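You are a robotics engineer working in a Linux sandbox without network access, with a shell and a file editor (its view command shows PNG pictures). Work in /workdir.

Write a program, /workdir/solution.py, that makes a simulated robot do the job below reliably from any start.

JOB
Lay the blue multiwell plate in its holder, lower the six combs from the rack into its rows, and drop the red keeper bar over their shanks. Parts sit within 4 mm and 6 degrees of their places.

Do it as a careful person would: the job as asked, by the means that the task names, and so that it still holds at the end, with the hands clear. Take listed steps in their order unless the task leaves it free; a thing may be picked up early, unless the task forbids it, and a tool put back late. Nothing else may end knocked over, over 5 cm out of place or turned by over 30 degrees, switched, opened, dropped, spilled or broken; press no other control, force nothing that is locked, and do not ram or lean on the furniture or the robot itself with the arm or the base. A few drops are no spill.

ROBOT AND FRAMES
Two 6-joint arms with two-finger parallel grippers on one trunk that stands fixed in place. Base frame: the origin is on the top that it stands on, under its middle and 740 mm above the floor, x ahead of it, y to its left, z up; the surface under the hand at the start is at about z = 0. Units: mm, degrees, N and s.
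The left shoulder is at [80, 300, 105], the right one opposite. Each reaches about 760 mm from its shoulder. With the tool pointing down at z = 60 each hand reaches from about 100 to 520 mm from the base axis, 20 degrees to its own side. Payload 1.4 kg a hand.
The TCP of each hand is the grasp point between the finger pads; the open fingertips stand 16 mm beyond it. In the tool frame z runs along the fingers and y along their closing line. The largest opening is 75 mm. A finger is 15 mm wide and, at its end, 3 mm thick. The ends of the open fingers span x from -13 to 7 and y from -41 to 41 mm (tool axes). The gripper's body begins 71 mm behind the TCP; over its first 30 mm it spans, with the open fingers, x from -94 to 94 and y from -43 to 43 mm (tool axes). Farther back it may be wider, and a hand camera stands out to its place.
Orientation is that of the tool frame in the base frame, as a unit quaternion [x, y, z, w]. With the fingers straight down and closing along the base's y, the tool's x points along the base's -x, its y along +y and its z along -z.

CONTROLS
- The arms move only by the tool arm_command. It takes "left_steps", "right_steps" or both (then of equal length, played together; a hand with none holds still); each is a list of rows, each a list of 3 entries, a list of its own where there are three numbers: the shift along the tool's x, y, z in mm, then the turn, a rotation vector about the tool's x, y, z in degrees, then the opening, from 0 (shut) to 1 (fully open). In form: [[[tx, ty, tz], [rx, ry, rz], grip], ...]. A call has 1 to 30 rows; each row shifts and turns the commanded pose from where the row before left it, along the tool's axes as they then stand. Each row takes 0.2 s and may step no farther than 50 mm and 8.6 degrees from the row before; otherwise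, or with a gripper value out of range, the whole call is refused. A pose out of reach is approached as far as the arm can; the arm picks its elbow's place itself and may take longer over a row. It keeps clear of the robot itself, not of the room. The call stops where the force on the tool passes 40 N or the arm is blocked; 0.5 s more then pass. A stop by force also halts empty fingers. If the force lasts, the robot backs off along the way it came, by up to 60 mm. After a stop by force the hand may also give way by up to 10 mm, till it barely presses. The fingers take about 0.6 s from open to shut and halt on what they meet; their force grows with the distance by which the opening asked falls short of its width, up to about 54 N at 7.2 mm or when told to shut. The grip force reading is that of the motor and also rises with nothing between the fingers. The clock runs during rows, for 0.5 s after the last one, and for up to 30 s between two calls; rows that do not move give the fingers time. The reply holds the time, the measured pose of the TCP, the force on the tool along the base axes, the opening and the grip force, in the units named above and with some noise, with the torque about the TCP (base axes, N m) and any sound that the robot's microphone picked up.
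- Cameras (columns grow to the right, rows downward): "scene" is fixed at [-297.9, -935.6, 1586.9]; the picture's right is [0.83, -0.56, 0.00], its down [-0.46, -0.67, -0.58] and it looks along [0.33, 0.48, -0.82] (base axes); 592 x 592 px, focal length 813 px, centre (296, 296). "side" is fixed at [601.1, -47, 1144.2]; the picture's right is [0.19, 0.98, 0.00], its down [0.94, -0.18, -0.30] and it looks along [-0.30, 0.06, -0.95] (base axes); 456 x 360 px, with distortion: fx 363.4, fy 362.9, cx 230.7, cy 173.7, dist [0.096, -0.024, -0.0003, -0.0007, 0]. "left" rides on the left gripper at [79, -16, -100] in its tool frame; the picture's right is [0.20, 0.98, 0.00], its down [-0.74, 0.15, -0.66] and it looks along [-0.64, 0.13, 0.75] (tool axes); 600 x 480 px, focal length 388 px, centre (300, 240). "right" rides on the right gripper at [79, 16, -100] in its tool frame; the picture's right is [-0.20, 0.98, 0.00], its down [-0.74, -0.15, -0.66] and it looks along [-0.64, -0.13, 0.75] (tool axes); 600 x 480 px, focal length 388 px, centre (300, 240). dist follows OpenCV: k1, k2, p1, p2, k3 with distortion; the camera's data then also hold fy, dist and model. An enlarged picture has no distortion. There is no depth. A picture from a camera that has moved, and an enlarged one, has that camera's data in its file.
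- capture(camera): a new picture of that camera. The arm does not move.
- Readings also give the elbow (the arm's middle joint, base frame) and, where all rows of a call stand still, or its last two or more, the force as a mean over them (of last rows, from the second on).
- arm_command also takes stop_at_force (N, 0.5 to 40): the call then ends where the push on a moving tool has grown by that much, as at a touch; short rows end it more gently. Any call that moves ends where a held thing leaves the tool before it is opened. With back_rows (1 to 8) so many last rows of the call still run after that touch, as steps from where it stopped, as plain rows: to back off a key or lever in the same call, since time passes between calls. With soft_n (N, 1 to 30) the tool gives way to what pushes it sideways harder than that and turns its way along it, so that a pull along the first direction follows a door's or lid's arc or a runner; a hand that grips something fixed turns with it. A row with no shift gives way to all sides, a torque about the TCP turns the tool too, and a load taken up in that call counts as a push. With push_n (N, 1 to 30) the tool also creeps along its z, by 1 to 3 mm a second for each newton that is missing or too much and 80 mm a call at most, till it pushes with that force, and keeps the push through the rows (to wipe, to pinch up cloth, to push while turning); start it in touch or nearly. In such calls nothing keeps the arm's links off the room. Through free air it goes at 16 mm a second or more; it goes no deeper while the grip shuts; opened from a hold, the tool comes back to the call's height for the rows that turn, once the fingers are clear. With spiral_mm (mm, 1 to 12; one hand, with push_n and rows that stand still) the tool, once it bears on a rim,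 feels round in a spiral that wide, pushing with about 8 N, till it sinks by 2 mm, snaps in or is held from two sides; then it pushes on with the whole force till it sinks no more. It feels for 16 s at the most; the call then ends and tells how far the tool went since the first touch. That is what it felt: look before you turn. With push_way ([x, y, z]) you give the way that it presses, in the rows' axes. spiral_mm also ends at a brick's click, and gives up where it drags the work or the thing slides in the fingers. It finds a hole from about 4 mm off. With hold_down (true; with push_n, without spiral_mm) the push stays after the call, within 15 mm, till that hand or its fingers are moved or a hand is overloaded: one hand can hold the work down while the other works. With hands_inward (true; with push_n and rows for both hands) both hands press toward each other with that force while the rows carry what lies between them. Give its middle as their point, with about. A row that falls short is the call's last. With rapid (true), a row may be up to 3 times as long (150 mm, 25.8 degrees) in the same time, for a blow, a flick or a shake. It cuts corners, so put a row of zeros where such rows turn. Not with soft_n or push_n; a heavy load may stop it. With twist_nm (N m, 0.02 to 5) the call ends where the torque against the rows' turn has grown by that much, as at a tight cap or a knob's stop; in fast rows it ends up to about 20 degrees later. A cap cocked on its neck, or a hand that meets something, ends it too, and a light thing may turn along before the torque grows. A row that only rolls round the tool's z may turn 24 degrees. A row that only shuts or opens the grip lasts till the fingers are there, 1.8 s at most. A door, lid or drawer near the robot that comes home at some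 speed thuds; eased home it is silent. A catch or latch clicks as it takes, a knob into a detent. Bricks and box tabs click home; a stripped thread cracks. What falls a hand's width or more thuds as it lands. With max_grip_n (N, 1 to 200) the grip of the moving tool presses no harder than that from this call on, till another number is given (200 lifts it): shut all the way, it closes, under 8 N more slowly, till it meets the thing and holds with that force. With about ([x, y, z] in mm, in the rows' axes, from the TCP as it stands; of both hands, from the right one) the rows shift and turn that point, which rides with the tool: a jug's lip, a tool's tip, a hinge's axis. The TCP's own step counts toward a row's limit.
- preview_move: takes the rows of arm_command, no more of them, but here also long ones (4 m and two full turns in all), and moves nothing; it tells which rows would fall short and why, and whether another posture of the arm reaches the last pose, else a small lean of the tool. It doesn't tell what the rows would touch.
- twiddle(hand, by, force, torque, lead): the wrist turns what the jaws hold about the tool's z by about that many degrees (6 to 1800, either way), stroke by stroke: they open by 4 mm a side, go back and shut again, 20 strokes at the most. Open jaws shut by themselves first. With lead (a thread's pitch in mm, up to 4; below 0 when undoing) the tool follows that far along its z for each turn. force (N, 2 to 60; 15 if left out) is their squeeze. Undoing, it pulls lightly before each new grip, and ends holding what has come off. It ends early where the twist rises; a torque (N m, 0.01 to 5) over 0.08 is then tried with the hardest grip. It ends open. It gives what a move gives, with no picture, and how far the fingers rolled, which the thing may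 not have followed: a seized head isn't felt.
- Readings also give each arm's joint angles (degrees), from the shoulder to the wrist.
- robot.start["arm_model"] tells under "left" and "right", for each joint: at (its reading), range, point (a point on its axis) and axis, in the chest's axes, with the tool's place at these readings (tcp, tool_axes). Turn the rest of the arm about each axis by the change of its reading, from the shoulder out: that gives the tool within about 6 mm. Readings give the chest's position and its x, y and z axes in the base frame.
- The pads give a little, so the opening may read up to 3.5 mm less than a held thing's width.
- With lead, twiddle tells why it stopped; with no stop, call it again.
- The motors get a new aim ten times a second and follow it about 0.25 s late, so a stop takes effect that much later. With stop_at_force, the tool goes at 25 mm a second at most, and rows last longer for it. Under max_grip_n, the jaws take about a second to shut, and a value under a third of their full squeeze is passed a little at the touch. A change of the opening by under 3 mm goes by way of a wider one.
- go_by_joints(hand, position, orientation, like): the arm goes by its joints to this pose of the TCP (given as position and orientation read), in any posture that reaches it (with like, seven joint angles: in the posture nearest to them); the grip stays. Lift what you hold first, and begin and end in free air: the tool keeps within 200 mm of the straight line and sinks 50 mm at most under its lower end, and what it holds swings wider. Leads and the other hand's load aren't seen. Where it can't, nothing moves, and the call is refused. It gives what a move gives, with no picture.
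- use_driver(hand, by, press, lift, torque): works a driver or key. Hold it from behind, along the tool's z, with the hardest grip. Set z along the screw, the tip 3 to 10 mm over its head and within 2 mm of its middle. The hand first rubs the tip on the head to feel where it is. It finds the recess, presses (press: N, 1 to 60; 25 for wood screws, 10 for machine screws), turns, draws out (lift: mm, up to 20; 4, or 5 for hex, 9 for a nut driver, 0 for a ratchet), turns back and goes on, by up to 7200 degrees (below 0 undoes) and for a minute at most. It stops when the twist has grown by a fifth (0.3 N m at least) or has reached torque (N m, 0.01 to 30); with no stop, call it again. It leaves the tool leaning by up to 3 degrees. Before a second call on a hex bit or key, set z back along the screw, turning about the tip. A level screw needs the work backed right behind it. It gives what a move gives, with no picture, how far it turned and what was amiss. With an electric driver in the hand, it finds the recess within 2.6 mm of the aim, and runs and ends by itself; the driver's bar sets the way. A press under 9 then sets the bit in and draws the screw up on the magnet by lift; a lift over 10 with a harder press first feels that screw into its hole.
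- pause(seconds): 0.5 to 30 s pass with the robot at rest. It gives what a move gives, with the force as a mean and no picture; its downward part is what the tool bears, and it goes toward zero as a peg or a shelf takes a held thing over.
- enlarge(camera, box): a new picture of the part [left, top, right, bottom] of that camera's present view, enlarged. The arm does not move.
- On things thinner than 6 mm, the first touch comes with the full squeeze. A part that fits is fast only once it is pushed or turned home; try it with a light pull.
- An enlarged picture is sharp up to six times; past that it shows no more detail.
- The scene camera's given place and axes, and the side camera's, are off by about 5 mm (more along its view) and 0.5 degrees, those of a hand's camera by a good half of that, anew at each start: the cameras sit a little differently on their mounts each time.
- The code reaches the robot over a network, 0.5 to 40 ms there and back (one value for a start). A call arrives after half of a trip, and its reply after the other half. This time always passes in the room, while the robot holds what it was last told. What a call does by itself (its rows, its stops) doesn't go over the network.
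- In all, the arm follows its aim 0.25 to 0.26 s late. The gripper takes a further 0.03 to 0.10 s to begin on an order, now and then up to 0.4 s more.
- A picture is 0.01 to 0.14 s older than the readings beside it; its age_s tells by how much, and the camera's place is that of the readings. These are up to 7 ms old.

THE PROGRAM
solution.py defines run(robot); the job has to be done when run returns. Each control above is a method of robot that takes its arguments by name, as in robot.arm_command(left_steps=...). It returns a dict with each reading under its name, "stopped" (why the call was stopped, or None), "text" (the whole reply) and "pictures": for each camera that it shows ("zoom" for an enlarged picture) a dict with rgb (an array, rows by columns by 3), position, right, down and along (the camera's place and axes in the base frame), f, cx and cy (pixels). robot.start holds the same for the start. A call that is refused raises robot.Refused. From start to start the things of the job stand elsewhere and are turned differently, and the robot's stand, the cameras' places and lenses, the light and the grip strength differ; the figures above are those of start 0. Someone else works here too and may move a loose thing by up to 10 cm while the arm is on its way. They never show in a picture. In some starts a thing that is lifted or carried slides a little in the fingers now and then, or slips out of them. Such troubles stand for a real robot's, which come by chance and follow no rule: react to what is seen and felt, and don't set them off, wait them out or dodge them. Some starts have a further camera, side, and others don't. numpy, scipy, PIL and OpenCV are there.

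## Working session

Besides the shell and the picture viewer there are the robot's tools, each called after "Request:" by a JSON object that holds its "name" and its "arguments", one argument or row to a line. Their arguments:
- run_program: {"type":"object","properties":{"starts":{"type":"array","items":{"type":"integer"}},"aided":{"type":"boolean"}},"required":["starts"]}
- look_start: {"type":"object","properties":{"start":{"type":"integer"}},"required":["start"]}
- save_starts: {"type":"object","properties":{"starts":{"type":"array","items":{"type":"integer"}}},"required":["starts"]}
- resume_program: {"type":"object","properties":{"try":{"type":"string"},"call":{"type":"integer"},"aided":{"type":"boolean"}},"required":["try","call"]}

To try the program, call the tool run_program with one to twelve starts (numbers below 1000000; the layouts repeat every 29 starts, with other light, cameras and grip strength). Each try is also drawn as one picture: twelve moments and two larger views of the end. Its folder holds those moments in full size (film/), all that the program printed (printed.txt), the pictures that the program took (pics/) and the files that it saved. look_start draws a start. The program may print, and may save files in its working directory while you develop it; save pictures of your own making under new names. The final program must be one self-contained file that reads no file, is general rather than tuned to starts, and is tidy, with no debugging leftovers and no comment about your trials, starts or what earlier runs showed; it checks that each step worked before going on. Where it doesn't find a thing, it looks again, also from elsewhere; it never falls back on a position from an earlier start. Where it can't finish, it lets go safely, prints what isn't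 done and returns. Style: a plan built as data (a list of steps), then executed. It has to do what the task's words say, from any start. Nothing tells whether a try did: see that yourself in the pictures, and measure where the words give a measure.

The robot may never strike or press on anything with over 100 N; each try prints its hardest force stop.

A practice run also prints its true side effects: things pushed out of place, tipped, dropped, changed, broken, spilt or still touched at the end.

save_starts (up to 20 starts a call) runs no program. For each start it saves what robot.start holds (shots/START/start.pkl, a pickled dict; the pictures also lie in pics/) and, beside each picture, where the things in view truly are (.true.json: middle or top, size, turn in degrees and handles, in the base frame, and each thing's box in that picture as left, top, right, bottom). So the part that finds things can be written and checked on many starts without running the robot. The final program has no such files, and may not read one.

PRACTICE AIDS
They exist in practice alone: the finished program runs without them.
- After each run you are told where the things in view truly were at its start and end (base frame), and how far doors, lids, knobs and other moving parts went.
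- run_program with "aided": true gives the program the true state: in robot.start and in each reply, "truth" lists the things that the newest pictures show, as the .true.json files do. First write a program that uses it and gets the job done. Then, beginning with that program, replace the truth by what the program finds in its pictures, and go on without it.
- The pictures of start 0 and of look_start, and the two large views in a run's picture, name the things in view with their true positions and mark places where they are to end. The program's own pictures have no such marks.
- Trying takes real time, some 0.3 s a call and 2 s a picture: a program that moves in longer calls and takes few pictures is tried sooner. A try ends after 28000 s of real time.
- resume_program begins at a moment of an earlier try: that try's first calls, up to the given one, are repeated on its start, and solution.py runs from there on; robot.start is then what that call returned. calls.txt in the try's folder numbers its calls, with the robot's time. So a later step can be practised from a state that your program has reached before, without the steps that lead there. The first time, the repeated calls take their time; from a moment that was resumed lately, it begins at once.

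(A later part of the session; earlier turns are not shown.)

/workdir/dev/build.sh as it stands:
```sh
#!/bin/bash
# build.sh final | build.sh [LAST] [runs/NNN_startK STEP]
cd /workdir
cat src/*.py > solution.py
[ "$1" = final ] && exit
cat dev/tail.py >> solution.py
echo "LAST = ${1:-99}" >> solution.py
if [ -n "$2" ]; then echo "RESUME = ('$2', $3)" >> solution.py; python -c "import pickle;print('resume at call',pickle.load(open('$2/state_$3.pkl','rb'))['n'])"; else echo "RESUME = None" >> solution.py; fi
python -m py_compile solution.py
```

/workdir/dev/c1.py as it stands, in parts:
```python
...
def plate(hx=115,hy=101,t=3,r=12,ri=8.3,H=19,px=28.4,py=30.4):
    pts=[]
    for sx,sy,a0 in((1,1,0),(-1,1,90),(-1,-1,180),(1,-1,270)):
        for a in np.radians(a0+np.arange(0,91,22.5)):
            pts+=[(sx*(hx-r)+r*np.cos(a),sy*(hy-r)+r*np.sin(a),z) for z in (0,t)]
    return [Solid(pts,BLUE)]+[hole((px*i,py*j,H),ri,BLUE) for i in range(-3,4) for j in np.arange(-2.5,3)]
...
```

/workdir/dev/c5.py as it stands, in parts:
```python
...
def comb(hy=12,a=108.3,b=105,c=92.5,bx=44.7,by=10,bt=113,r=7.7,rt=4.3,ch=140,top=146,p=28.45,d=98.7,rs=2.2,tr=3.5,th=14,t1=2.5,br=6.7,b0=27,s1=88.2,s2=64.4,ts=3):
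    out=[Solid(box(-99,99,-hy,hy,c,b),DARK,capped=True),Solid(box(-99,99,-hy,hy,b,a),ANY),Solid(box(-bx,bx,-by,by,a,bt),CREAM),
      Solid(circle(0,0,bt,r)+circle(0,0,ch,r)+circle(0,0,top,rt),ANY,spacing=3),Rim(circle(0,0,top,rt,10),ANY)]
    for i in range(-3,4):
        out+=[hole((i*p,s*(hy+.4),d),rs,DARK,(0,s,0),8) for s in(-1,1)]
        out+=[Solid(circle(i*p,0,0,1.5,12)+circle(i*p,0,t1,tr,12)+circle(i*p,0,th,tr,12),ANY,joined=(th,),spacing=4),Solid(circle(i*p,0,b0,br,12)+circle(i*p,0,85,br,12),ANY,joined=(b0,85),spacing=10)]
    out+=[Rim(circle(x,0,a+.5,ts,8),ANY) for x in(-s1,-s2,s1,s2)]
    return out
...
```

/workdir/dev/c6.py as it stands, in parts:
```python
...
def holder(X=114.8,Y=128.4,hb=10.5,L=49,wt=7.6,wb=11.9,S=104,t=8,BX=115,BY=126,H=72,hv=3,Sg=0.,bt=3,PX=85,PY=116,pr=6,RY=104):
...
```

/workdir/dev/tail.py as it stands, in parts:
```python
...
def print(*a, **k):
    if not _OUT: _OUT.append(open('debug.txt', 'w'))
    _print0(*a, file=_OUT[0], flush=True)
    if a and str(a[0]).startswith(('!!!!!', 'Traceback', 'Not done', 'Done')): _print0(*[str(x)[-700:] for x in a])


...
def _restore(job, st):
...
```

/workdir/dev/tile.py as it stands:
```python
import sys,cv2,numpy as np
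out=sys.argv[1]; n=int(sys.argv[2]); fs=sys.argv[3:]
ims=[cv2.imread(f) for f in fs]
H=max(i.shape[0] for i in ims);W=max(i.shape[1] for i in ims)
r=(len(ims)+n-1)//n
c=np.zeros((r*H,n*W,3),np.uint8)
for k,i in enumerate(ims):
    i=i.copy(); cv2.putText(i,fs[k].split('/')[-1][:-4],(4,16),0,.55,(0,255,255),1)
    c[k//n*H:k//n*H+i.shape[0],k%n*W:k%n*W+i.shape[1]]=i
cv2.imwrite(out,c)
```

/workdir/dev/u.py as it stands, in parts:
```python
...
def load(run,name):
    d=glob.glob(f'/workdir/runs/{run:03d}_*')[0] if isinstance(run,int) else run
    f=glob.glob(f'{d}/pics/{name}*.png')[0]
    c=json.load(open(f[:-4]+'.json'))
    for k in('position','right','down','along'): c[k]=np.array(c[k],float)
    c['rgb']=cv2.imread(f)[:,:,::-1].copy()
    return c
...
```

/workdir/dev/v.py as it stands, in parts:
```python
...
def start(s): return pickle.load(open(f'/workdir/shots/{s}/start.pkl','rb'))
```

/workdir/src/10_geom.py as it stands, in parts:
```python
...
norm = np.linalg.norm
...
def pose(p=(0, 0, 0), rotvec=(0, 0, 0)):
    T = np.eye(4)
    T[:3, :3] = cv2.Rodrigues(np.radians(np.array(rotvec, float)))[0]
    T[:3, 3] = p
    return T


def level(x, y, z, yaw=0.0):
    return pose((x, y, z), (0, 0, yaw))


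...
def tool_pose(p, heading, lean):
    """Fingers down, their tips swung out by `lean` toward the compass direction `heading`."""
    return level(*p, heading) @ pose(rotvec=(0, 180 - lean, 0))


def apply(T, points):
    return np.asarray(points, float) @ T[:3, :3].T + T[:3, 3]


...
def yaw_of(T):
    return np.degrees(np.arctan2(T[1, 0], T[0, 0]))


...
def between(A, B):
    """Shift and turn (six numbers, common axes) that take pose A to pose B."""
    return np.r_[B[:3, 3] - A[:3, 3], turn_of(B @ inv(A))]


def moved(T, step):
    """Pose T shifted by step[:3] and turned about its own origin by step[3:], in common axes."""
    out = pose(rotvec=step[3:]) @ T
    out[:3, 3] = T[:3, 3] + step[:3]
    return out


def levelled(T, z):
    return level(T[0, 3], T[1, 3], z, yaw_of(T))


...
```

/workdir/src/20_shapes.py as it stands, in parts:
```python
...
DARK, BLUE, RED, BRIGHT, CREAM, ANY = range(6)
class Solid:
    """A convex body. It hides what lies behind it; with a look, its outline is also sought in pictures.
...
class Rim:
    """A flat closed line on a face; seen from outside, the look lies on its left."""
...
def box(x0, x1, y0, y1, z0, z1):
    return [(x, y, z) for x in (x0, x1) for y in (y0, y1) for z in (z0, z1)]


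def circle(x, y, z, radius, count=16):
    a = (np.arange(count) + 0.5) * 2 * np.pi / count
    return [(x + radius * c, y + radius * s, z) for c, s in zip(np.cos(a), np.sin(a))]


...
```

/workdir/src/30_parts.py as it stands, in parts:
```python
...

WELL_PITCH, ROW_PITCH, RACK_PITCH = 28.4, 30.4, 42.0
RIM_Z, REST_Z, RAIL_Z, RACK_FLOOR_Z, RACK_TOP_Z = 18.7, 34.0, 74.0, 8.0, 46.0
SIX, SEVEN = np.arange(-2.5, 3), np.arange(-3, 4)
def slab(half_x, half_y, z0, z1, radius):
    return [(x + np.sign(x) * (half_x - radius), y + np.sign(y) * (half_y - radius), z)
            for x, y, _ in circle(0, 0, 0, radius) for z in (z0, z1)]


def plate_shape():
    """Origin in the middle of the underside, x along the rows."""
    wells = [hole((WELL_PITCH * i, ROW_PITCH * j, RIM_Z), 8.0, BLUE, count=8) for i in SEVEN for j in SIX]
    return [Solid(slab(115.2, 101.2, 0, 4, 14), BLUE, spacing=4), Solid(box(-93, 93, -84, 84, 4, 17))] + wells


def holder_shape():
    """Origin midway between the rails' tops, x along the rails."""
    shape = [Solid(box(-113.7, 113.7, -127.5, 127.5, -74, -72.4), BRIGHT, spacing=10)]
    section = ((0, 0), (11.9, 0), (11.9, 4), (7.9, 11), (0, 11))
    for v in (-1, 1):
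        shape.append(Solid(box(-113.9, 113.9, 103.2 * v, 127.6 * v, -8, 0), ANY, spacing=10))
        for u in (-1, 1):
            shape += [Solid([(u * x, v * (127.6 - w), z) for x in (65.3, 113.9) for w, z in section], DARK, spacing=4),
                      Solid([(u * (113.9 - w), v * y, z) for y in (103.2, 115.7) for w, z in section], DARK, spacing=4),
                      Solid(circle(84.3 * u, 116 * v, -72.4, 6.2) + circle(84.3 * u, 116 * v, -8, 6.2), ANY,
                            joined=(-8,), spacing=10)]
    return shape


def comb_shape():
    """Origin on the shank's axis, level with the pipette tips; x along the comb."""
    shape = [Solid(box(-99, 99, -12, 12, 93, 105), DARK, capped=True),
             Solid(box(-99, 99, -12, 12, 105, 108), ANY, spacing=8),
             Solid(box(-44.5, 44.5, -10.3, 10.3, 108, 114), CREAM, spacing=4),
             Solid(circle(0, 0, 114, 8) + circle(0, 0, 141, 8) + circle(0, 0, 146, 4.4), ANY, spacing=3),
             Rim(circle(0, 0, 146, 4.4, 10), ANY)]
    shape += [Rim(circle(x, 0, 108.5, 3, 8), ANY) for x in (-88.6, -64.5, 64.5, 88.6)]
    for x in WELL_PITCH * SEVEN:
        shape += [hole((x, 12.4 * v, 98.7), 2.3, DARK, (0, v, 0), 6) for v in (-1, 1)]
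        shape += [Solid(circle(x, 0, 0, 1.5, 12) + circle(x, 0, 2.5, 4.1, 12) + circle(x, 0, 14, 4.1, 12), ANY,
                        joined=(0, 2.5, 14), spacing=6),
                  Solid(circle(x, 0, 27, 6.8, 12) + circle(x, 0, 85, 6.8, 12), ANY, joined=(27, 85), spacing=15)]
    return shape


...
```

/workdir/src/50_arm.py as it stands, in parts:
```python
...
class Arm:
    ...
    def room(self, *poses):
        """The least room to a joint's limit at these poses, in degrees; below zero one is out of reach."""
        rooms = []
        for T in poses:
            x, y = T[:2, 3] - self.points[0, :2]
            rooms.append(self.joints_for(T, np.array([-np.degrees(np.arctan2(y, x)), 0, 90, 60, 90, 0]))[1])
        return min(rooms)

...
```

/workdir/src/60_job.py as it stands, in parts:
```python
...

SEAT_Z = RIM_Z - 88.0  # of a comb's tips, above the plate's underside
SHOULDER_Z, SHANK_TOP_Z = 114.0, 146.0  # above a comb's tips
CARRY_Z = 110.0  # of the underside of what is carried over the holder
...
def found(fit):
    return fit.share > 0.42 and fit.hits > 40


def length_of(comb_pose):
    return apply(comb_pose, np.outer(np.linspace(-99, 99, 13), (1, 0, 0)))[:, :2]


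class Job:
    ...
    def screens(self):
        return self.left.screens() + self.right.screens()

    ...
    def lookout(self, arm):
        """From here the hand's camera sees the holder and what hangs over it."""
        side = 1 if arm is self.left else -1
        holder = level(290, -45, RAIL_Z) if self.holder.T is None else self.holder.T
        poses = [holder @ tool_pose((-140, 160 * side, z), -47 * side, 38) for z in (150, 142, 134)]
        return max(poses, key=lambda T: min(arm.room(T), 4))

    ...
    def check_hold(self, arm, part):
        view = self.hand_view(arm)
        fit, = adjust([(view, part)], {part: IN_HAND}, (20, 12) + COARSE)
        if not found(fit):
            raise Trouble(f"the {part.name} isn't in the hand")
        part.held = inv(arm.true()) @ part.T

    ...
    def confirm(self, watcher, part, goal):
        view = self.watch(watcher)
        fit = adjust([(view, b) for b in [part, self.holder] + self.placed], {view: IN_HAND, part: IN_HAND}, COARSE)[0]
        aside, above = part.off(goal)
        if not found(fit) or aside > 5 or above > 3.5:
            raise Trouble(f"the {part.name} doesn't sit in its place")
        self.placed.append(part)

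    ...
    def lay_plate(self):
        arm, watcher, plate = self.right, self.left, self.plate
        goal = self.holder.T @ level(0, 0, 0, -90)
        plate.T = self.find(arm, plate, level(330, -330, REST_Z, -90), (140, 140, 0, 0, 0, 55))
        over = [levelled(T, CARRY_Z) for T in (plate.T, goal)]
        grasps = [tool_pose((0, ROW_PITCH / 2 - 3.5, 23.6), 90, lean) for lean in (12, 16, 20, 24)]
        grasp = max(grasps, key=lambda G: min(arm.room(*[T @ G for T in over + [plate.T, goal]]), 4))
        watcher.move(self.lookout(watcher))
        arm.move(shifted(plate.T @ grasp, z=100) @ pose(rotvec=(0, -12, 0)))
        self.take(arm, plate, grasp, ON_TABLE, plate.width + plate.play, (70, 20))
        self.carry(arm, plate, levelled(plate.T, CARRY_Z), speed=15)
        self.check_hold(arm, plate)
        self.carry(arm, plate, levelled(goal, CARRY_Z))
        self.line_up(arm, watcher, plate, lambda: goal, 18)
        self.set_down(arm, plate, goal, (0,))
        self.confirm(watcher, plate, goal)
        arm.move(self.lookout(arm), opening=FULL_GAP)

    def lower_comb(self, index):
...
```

View /workdir/v/a.png

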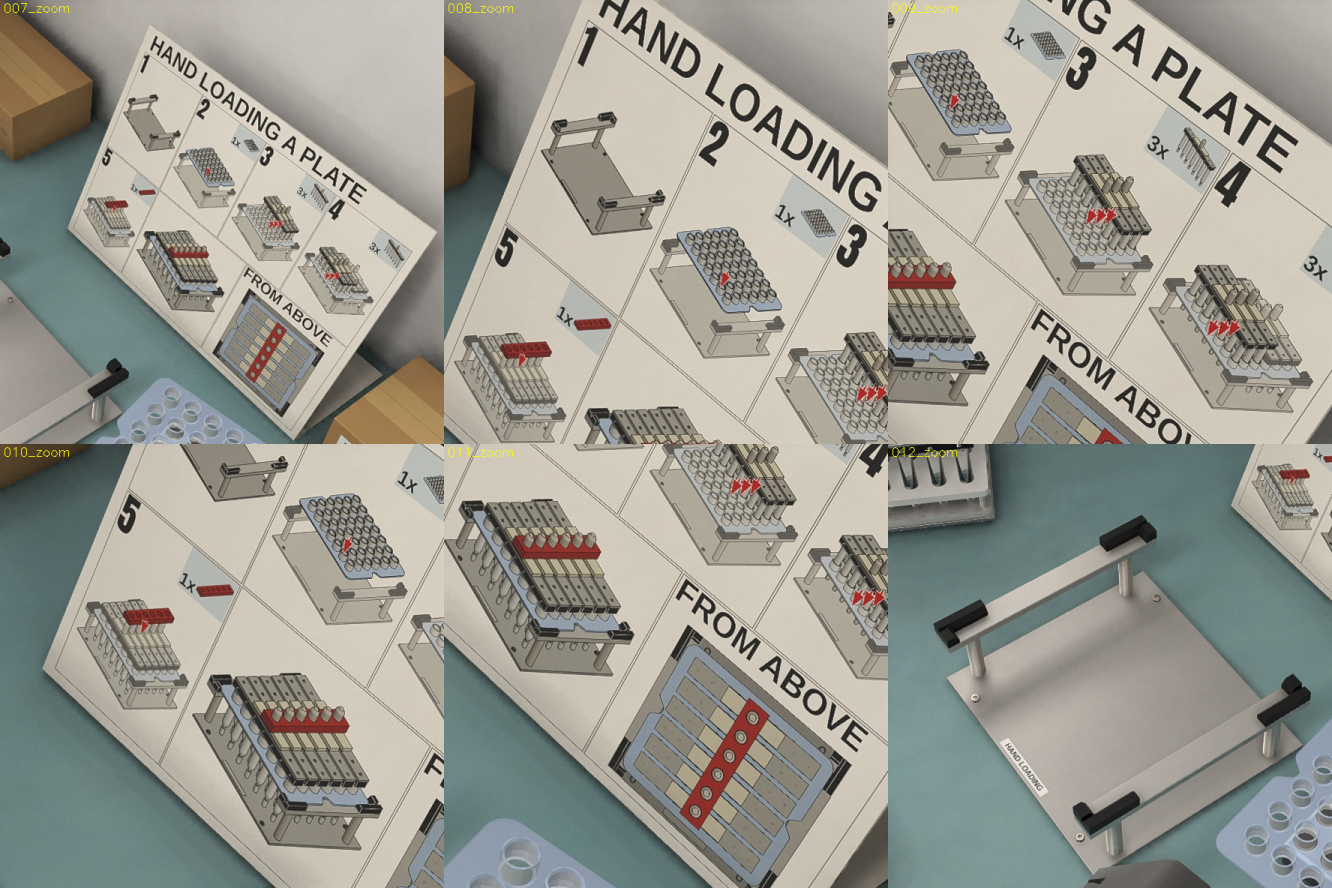

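```bash
cd /workdir; python - <<'E'
import re
p='src/30_parts.py'; s=open(p).read()
def rep(a,b):
    global s
    assert s.count(a)==1,(a,s.count(a)); s=s.replace(a,b)
rep("28.4, 30.4, 42.0","28.3, 30.25, 42.0")
rep("18.7, 34.0, 74.0, 8.0, 46.0","17.3, 35.0, 76.0, 8.0, 46.0")
rep("RIM_Z), 8.0, BLUE","RIM_Z), 8.15, BLUE")
rep("slab(115.2, 101.2, 0, 4, 14), BLUE, spacing=4), Solid(box(-93, 93, -84, 84, 4, 17))","slab(115, 101.15, 0, 3.3, 14), BLUE, spacing=4), Solid(box(-93, 93, -84, 84, 3.3, 16))")
rep("box(-113.7, 113.7, -127.5, 127.5, -74, -72.4)","box(-113.35, 113.35, -127.2, 127.2, -73.15, -71.75)")
rep("((0, 0), (11.9, 0), (11.9, 4), (7.9, 11), (0, 11))","((0, 0), (12.15, 0), (12.15, 4.6), (8, 11), (0, 11))")
rep("box(-113.9, 113.9, 103.2 * v, 127.6 * v, -8, 0)","box(-113.8, 113.8, 103.25 * v, 127.6 * v, -7.4, 0)")
rep("(65.3, 113.9)","(65, 113.8)")
rep("(u * (113.9 - w), v * y, z) for y in (103.2, 115.7)","(u * (113.8 - w), v * y, z) for y in (102.8, 115.45)")
rep("circle(84.3 * u, 116 * v, -72.4, 6.2) + circle(84.3 * u, 116 * v, -8, 6.2)","circle(84.4 * u, 115.9 * v, -71.75, 6.5) + circle(84.4 * u, 115.9 * v, -7.4, 6.5)")
rep("joined=(-8,)","joined=(-7.4,)")
rep("box(-99, 99, -12, 12, 93, 105)","box(-98.75, 98.75, -11.8, 11.8, 93, 104.6)")
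rep("box(-99, 99, -12, 12, 105, 108)","box(-98.75, 98.75, -11.8, 11.8, 104.6, 107.9)")
rep("box(-44.5, 44.5, -10.3, 10.3, 108, 114)","box(-44.2, 44.2, -10.7, 10.7, 107.9, 114)")
rep("circle(0, 0, 114, 8) + circle(0, 0, 141, 8) + circle(0, 0, 146, 4.4)","circle(0, 0, 114, 7.9) + circle(0, 0, 141, 7.9) + circle(0, 0, 146, 4.7)")
rep("Rim(circle(0, 0, 146, 4.4, 10), ANY)","Rim(circle(0, 0, 146, 4.7, 10), ANY)")
rep("108.5, 3, 8), ANY) for x in (-88.6, -64.5, 64.5, 88.6)","108.4, 3.5, 8), ANY) for x in (-87.9, -64, 64, 87.9)")
rep("(x, 12.4 * v, 98.7)","(x, 12.2 * v, 98.3)")
open(p,'w').write(s)
p='src/60_job.py'; s=open(p).read()
rep("SEAT_Z = RIM_Z - 88.0","SEAT_Z = -70.4")
rep("ROW_PITCH / 2 - 3.5, 23.6","ROW_PITCH / 2 - 3.5, 22.4")
open(p,'w').write(s)
E
python dev/tile.py v/a.png 2 runs/008_start1/o_026_left.jpg runs/008_start1/o_061_right.jpg runs/008_start1/o_062_left.jpg runs/008_start1/o_069_right.jpg
```

```text
(no output)
```

View /workdir/v/a.png

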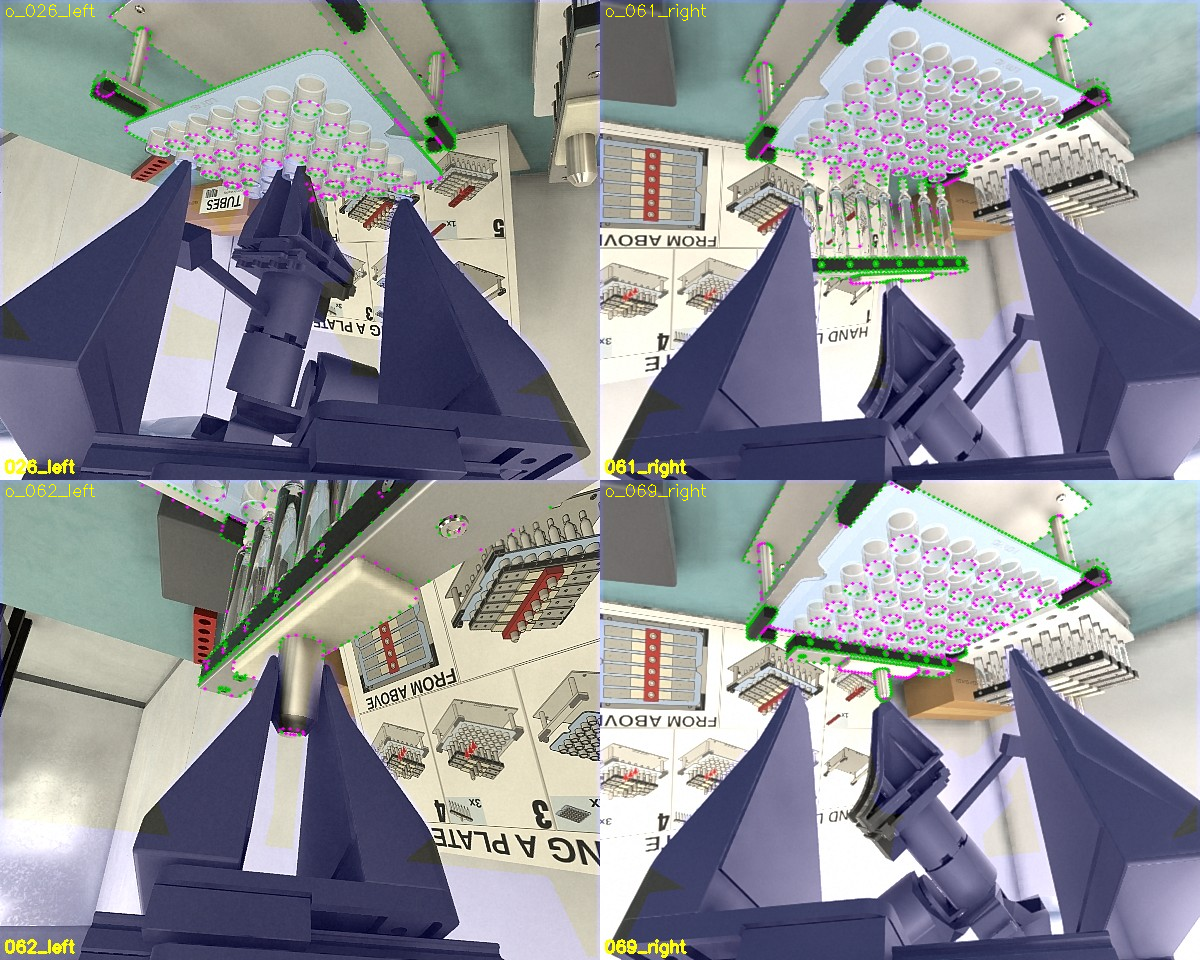

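```bash
cd /workdir; cat > dev/t2.py <<'E'
from v import *
class R: pass
r=R(); r.start=start(1); job=Job(r)
a=job.right
print(a.limits.T, a.home); print(a.points)
for hx,hy in((308,-22),(258,-22),(308,-72),(258,-72)):
  H=level(hx,hy,76)
  for arm,side in((job.left,1),(job.right,-1)):
    out=[]
    for z in(150,135,120,105):
        for lean in range(10,50,2):
            T=H@tool_pose((-140,160*side,z),-47*side,lean)
            if arm.room(T)>2: out.append((z,lean)); break
    print(hx,hy,arm.side,out)
E
cd dev; python t2.py
```

```text
[[-148.  -88.    2.  -88.    2. -118.]
 [ 173.  118.  175.   88.  178.  118.]] [ 0.4  25.36 73.58 81.84 89.83  0.42]
[[  60.1 -300.    64.2]
 [  80.1 -299.8  105.1]
 [ 193.2 -299.1  343.7]
 [ 444.5 -297.3  364.9]
 [ 483.  -297.1  290.3]
 [ 443.  -297.2  255.6]]
308 -22 left [(150, 18), (135, 14), (120, 10), (105, 10)]
308 -22 right [(150, 22), (135, 16), (120, 12), (105, 10)]
258 -22 left [(150, 22), (135, 18), (120, 12), (105, 10)]
258 -22 right [(150, 28), (135, 24), (120, 18), (105, 12)]
308 -72 left [(150, 16), (135, 12), (120, 10), (105, 10)]
308 -72 right [(150, 30), (135, 24), (120, 18), (105, 14)]
258 -72 left [(150, 18), (135, 14), (120, 10), (105, 10)]
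258 -72 right [(150, 38), (135, 36), (120, 30), (105, 24)]
```

```bash
cd /workdir; python - <<'E'
p='src/60_job.py'; s=open(p).read()
def rep(a,b):
    global s
    assert s.count(a)==1,(a,s.count(a)); s=s.replace(a,b)
rep("""poses = [holder @ tool_pose((-140, 160 * side, z), -47 * side, 38) for z in (150, 142, 134)]""",
"""poses = [holder @ tool_pose((-140, 160 * side, z), -47 * side, lean)
                 for lean in (30, 34, 38) for z in (150, 142, 134)]""")
rep("""        self.check_hold(arm, plate)
""","""        self.check_hold(arm, plate)
        plate.shape = plate.shape[:2]
""")
rep("""        self.confirm(watcher, plate, goal)
""","""        self.confirm(watcher, plate, goal)
        plate.T = levelled(plate.T, RAIL_Z)
""")
rep("if not found(fit) or aside > 5 or above > 3.5:","if not found(fit) or aside > 7 or above > 5:")
open(p,'w').write(s)
E
dev/build.sh
```

```text
(no output)
```

Request:
{"name": "run_program", "arguments": {
  "starts": [1],
  "aided": true
}}

```text
start 1: the program ran to its end; ended at 260 s after 196 calls; force stops 0; side effects: none; picture: runs/010_start1/film.png
truly, at the start (base frame, mm): blue multiwell plate middle [405.0, -284.0, 44.0], turned -77.0 degrees; slim pipette comb middle [365.0, 203.0, 81.0], turned -9.0 degrees; slim pipette comb middle [371.0, 244.0, 81.0], turned -9.0 degrees; slim pipette comb middle [377.0, 283.0, 81.0], turned -9.0 degrees; slim pipette comb middle [384.0, 327.0, 81.0], turned -9.0 degrees; slim pipette comb middle [390.0, 369.0, 81.0], turned -9.0 degrees; slim pipette comb middle [396.0, 411.0, 81.0], turned -9.0 degrees; keeper bar middle [449.0, -497.0, 7.0], turned -165.0 degrees; rest block middle [405.0, -284.0, 17.0], turned -77.0 degrees; six-row rack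 middle [380.0, 305.0, 23.0], turned -9.0 degrees; tube case middle [638.0, -447.0, 43.0], turned -89.0 degrees; leaflet middle [630.0, -83.0, 142.0], turned -89.0 degrees; plate case middle [638.0, 403.0, 43.0], turned -91.0 degrees
truly, at the end (base frame, mm): blue multiwell plate middle [308.0, -23.0, 86.0], turned -90.0 degrees; slim pipette comb middle [385.0, -24.0, 79.0], turned -90.0 degrees; slim pipette comb middle [354.0, -24.0, 79.0], turned -90.0 degrees; slim pipette comb middle [324.0, -23.0, 79.0], turned -90.0 degrees; slim pipette comb middle [294.0, -23.0, 79.0], turned -90.0 degrees; slim pipette comb middle [263.0, -24.0, 79.0], turned -90.0 degrees; slim pipette comb middle [396.0, 411.0, 81.0], turned -9.0 degrees; keeper bar middle [449.0, -497.0, 7.0], turned -165.0 degrees; rest block middle [405.0, -284.0, 17.0], turned -77.0 degrees; leaflet middle [630.0, -83.0, 142.0], turned -89.0 degrees; six-row rack middle [380.0, 305.0, 23.0], turned -9.0 degrees
!!!!! Trouble in step 8 at call 196: there is no way for comb 6
```

```bash
cd /workdir; awk '/step 6/,/step 7/' runs/010_start1/debug.txt | cut -c1-220
```

```text
===== step 6 lower comb 4 into its row (after call 133)
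134 t=174.6 l at [393.8 316.4 225.7] miss [-0.6  0.8 -0.3 -0.3  0.3 -0.8] gap 40.3 F [-3.0, -0.2, -3.2]  
135 t=175.6 l at [397.8 318.2 194.2] miss [ 3.3  2.6 -1.8 -0.2  0.4 -0.5] gap 40.3 F [1.0, -0.5, 2.3]  
   seek comb 4 in 136_left: 153/0.85 [401.4 323.1 11.1 | -1.7 -0.8 -9.1] off [ 4.4  7.1  3.1 -1.8 -0.5  0.2] 0.6s
   fit 136_left: comb 4 152/0.84 | cam [ 1.5 14.1  1.5 -1.4  0.2  0.2]
      comb 4 [397.4 326.2 8.0 | -1.0 -0.0 -9.2] truth off [13.6 -0.5 -0. ] yaw -0.2 tilt 2
      left error [ 0.6 -0.  -0.1 -3.1  0.8 -2.8 -1.1 -3.3]
137 t=177.7 l at [396.8 328.2 161.8] miss [ 1.5  0.1 -1.2 -0.1  0.4 -0.2] gap 40.3 F [1.0, -0.4, 1.5]  
138 t=178.6 l at [395.6 328.  161.8] miss [ 0.3 -0.1 -1.2 -0.   0.2 -0.1] gap 40.3 F [0.9, -0.8, 0.7]  
   seek comb 4 in 139_left: 188/0.82 [396.8 325.5 7.6 | -1.3 0.2 -9.2] off [-0.6 -0.7 -0.4 -0.2  0.3  0. ] 0.5s
   fit 139_left: comb 4 188/0.82 | cam [ 0.8  0.   0.3 -0.2  0.1  0. ]
      comb 4 [398.0 325.7 8.0 | -1.2 0.0 -9.2] truth off [14.2 -0.8  0. ] yaw -0.2 tilt 2
      left error [ 0.6 -0.  -0.1 -3.3  0.8 -2.8 -1.1 -3.3]
140 t=180.2 l at [395.6 327.2 163.2] miss [-0.4 -0.8  0.2  0.2 -0.2 -0.2] gap 40.3 F [0.5, -0.6, -0.2]  
141 t=181.5 l at [396.7 326.7 143.2] miss [ 0.7 -1.4  2.2  0.1 -0.4 -0.2] gap 40.3 F [0.6, 0.2, 0.3]  
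142 t=182.4 l at [396.8 327.6 143.3] miss [ 0.8 -0.4  2.3 -0.1 -0.4  0.2] gap 40.3 F [1.2, -0.3, 1.1]  
143 t=183.4 l at [396.  327.6 141.2] miss [ 0.1 -0.4  0.2 -0.2 -0.   0.1] gap 40.3 F [1.0, -0.8, 1.3]  
144 t=184.9 l at [395.7 327.4 140.8] miss [-0.2 -0.6 -0.2  0.1 -0.   0.1] gap 15.2 F [-1.2, 0.0, 1.2]  
145 t=187.7 l at [391.5 323.6 244.4] miss [-3.8 -1.   1.4 -0.2  0.4 -0.2] gap 15.2 F [-3.1, -0.2, -6.6]  
   fit 146_left: comb 4 191/0.79 | cam 
      comb 4 [394.5 323.5 111.0 | -0.2 -0.0 -9.6] truth off [13.5 -2.2 -4. ] yaw -0.6 tilt 1
148 t=195.1 l at [271.1 -19.7 243.4] miss [-6.1  4.2 -0.3  0.1  0.7 -0.2] gap 15.2 F [-0.2, 1.0, -3.3]  
   fit 149_right: holder 204/0.85, plate 78/0.80, comb 1 92/0.68, comb 2 54/0.56, comb 3 125/0.77 | cam [-0. -0.  0. -0.  0. -0.]
      right error [-0.3  0.1  0.5 -0.4  3.2 -0.7  3.5  2.9]
   seek comb 4 in 149_right: 195/0.94 [269.2 -24.0 113.3 | -0.4 -0.2 -90.2] off [-1.  -1.7  3.4 -0.2 -0.3  0.4] 0.5s
   fit 150_left: holder 6/0.75, plate 3/0.50, comb 1 26/0.81, comb 2 0/0.00, comb 3 0/0.00, comb 4 195/0.80 | cam [-0.7  0.7  1.1  0.1  0.2  0.2]
   fit 149_right: holder 204/0.85, plate 78/0.80, comb 1 83/0.65, comb 2 59/0.59, comb 3 127/0.74, comb 4 190/0.92 | cam [ 0.2  0.1  0.2 -0.   0.1 -0. ]
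   fit 150_left: holder 7/1.00, plate 3/0.50, comb 1 28/0.85, comb 2 1/1.00, comb 3 0/0.00, comb 4 195/0.81 | cam [ 0.9 -0.3 -0.6 -0.1  0.2  0.1]
      comb 4 [269.1 -23.6 113.0 | -0.8 -0.2 -90.0] truth off [10.1 -3.3  0. ] yaw 0.0 tilt 1
      plate [318.1 -26.9 76.0 | 0.0 -0.0 -90.4] truth off [10.1 -3.9 -0.5] yaw -0.4 tilt 0
      comb 2 [364.2 -28.3 5.7 | 0.3 -0.1 -90.7] truth off [ 9.9 -4.1 -0.3] yaw -0.7 tilt 0
      left error [ 0.7 -0.1 -0.6 -3.   1.1 -2.1 -1.4 -4.2]
151 t=197.9 l at [294.6 -19.9 238. ] miss [-7.6  4.1  1.3  0.4  0.4 -0.1] gap 15.2 F [-1.1, 1.3, -4.1]  
152 t=198.9 l at [300.2 -23.6 238.5] miss [-2.   0.4  1.8  0.1  0.3 -0.2] gap 15.2 F [-1.4, 0.7, -3.2]  
153 t=199.8 l at [303.2 -25.  238.3] miss [ 1.  -1.   1.6 -0.3  0.  -0.1] gap 15.2 F [2.0, -2.7, 0.2]  
154 t=200.8 l at [303.  -24.  235.1] miss [ 0.8 -0.  -1.6 -0.1  0.2 -0.1] gap 15.2 F [0.4, -1.5, -0.5]  
   fit 155_right: holder 205/0.85, plate 77/0.79, comb 1 59/0.56, comb 2 62/0.67, comb 3 137/0.67 | cam [ 0.4  0.1  0.2 -0.   0.1 -0. ]
      right error [-0.3  0.2  0.5 -0.3  3.1 -0.7  3.8  2.9]
   seek comb 4 in 155_right: 262/0.83 [303.3 -27.1 101.8 | 0.7 0.0 -90.4] off [-0.3 -0.1  0.6  0.1 -0.8  0.1] 0.5s
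   fit 156_left: holder 0/0.00, plate 1/0.20, comb 1 5/0.28, comb 2 0/0.00, comb 3 1/1.00, comb 4 196/0.82 | cam [ 0.4 -0.2 -0.6 -0.1 -0.  -0.1]
   fit 155_right: holder 205/0.85, plate 76/0.78, comb 1 58/0.55, comb 2 60/0.66, comb 3 135/0.65, comb 4 262/0.83 | cam [-0.1 -0.  -0.  -0.  -0.   0. ]
   fit 156_left: holder 2/1.00, plate 5/0.83, comb 1 16/0.73, comb 2 0/0.00, comb 3 0/0.00, comb 4 198/0.82 | cam [ 1.6 -0.1  0.2 -0.2  0.8 -0.4]
      comb 4 [302.0 -28.0 101.6 | -0.1 -0.2 -90.8] truth off [10.1 -2.8 -0.4] yaw -0.8 tilt 0
      plate [317.8 -27.0 75.9 | 0.0 -0.0 -90.4] truth off [ 9.8 -4.  -0.6] yaw -0.4 tilt 0
      left error [ 0.7 -0.1 -0.4 -3.4  0.8 -2.5 -1.7 -3.8]
157 t=204.0 l at [303.3 -23.9 203.7] miss [ 1.1  0.7 -3.6  0.1  0.1 -0.3] gap 15.2 F [2.0, -2.1, 0.4]  
158 t=205.8 l at [304.  -23.7 172.4] miss [ 1.8  0.9 -1.9  0.2  0.1 -0. ] gap 15.2 F [1.7, -1.7, -1.4]  
159 t=207.5 l at [303.  -24.7 139.7] miss [ 0.8 -0.1  0.4  0.1  0.1 -0.2] gap 15.2 F [0.5, -0.3, -1.5]  
160 t=208.8 l at [304.2 -25.9 143. ] miss [ 2.1 -1.4  5.9 -0.7 -0.7 -0.2] gap 15.2 F [-0.2, 0.6, 3.9]  
161 t=210.2 l at [304.6 -25.9 140.9] miss [ 2.5 -1.4  3.8 -0.4 -0.5 -0.3] gap 23.2 F [-0.1, -0.4, 0.6]  
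162 t=211.9 l at [305.9 -26.3 174.8] miss [ 3.8 -1.8 -2.3 -0.4 -0.5 -0.3] gap 23.2 F [-1.5, 0.3, -1.9]  
   fit 163_right: holder 204/0.86, plate 79/0.81, comb 1 93/0.69, comb 2 98/0.62, comb 3 110/0.59 | cam [-0.3  0.2 -0.3 -0.  -0.1  0. ]
      right error [-0.3  0.2  0.6 -0.4  3.2 -0.7  3.4  3.1]
   fit 163_right: comb 4 221/0.82, holder 203/0.85, plate 78/0.80, comb 1 93/0.69, comb 2 97/0.62, comb 3 110/0.59 | cam [-0.  0. -0.  0. -0. -0.]
      comb 4 [305.4 -26.3 4.6 | 0.3 -0.1 -90.4] truth off [11.  -3.1 -1.4] yaw -0.4 tilt 0
164 t=213.8 l at [307.3 -26.7 218.9] miss [ 1.4 -0.4 -0.8 -0.2 -0.3  0.1] gap 23.2 F [-1.6, 1.0, -0.8]  
===== step 7 lower comb 5 into its row (after call 164)
```

```bash
cd /workdir; cat > dev/t2.py <<'E'
from v import *
exec(open('/workdir/dev/tail.py').read().split('def _state')[1].join(['def _state','']).split('_run0')[0]); _N=[0]
class R: pass
r=R(); r.start=start(1); job=Job(r)
_restore(job,pickle.load(open('/workdir/runs/010_start1/state_8.pkl','rb')))
self=job; index=5; arm,watcher,comb=job.left,job.right,job.combs[5]
goal=lambda: self.plate.T @ pose((0, -ROW_PITCH * SIX[index], SEAT_Z))
end = levelled(goal() @ pose((0, -25, 0)), CARRY_Z)
print(comb.T[:3,3],end[:3,3])
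others = [length_of(c.T) for c in self.combs if c is not comb]
obstacles = cKDTree(np.vstack(others + [c[:, :2] for c in watcher.screens()[:4]]))
print(obstacles.query(length_of(end))[0].min())
for turn in(0,10,20,30):
  for lean in(30,35,40,45):
    grasp = level(0, 0, 133, turn) @ tool_pose((-2.5, 0, 0), 0, lean)
    start_=levelled(comb.T,CARRY_Z)
    print(turn,lean,np.array([arm.room(T@grasp) for T in (comb.T, start_, end, levelled(goal(), CARRY_Z), goal())]))
E
cd dev; python t2.py
```

```text
[410.52 398.93   8.  ] [217.38 -26.25 110.  ]
56.77297250007487
0 30 [34.42  9.71  9.71  7.94 33.51]
0 35 [40.58 16.56 16.32 14.68 39.48]
0 40 [46.88 23.34 22.88 21.32 45.59]
0 45 [53.39 30.14 29.49 28.   51.94]
10 30 [36.83 12.33 12.4  11.17 36.45]
10 35 [43.42 19.58 19.43 18.39 42.94]
10 40 [50.11 26.72 26.38 25.48 49.56]
10 45 [56.84 33.82 33.32 32.56 56.37]
20 30 [38.08 13.69 13.85 13.1  38.22]
20 35 [44.87 21.13 21.09 20.58 45.01]
20 40 [51.75 28.42 28.22 27.92 51.9 ]
20 45 [55.54 35.66 35.3  35.19 56.17]
30 30 [38.16 13.77 14.05 13.74 38.81]
30 35 [44.97 21.23 21.32 21.32 45.7 ]
30 40 [51.85 28.53 28.47 28.72 52.67]
30 45 [55.46 35.77 35.57 36.05 55.56]
```

```bash
cd /workdir; cat >> dev/t2.py <<'E'
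grasp = level(0, 0, 133, 20) @ tool_pose((-2.5, 0, 0), 0, 35)
start=start_
ways = []
for x in np.arange(-130, 71, 20):
    for y in np.arange(0, 301, 20):
        spot = apply(self.holder.T, (x, y, 0))[:2]
        stops = [start, level(*spot, CARRY_Z, yaw_of(start)), level(*spot, CARRY_Z, yaw_of(end)), end]
        legs = [(a, between(a, b)) for a, b in zip(stops, stops[1:])]
        swept = np.vstack([length_of(moved(a, step * t)) for a, step in legs for t in np.linspace(0.15, 1, 8)])
        clearance = obstacles.query(swept)[0].min()
        ways.append((min(clearance, 55) - 0.03 * sum(norm(step[:3]) for _, step in legs), clearance, stops,x,y))
for s, clearance, stops,x,y in sorted(ways, key=lambda way: -way[0])[:30:3]:
    print(x,y,round(clearance),np.array([arm.room(T@grasp) for T in stops]))
E
cd dev; python t2.py | tail -10
```

```text
-110 240 57 [21.13 -3.05 -4.96 21.09]
-130 240 57 [21.13 -8.11 -6.37 21.09]
-130 280 57 [ 21.13  -4.16 -17.89  21.09]
-90 300 50 [ 21.13   5.72 -16.83  21.09]
-90 240 48 [21.13  1.16 -3.62 21.09]
-70 280 35 [ 21.13   7.36 -10.44  21.09]
-90 220 33 [21.13 -0.17  0.48 21.09]
-50 300 26 [ 21.13  11.14 -12.41  21.09]
-50 260 21 [21.13  8.9  -5.03 21.09]
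-50 240 16 [21.13  7.68 -1.41 21.09]
```

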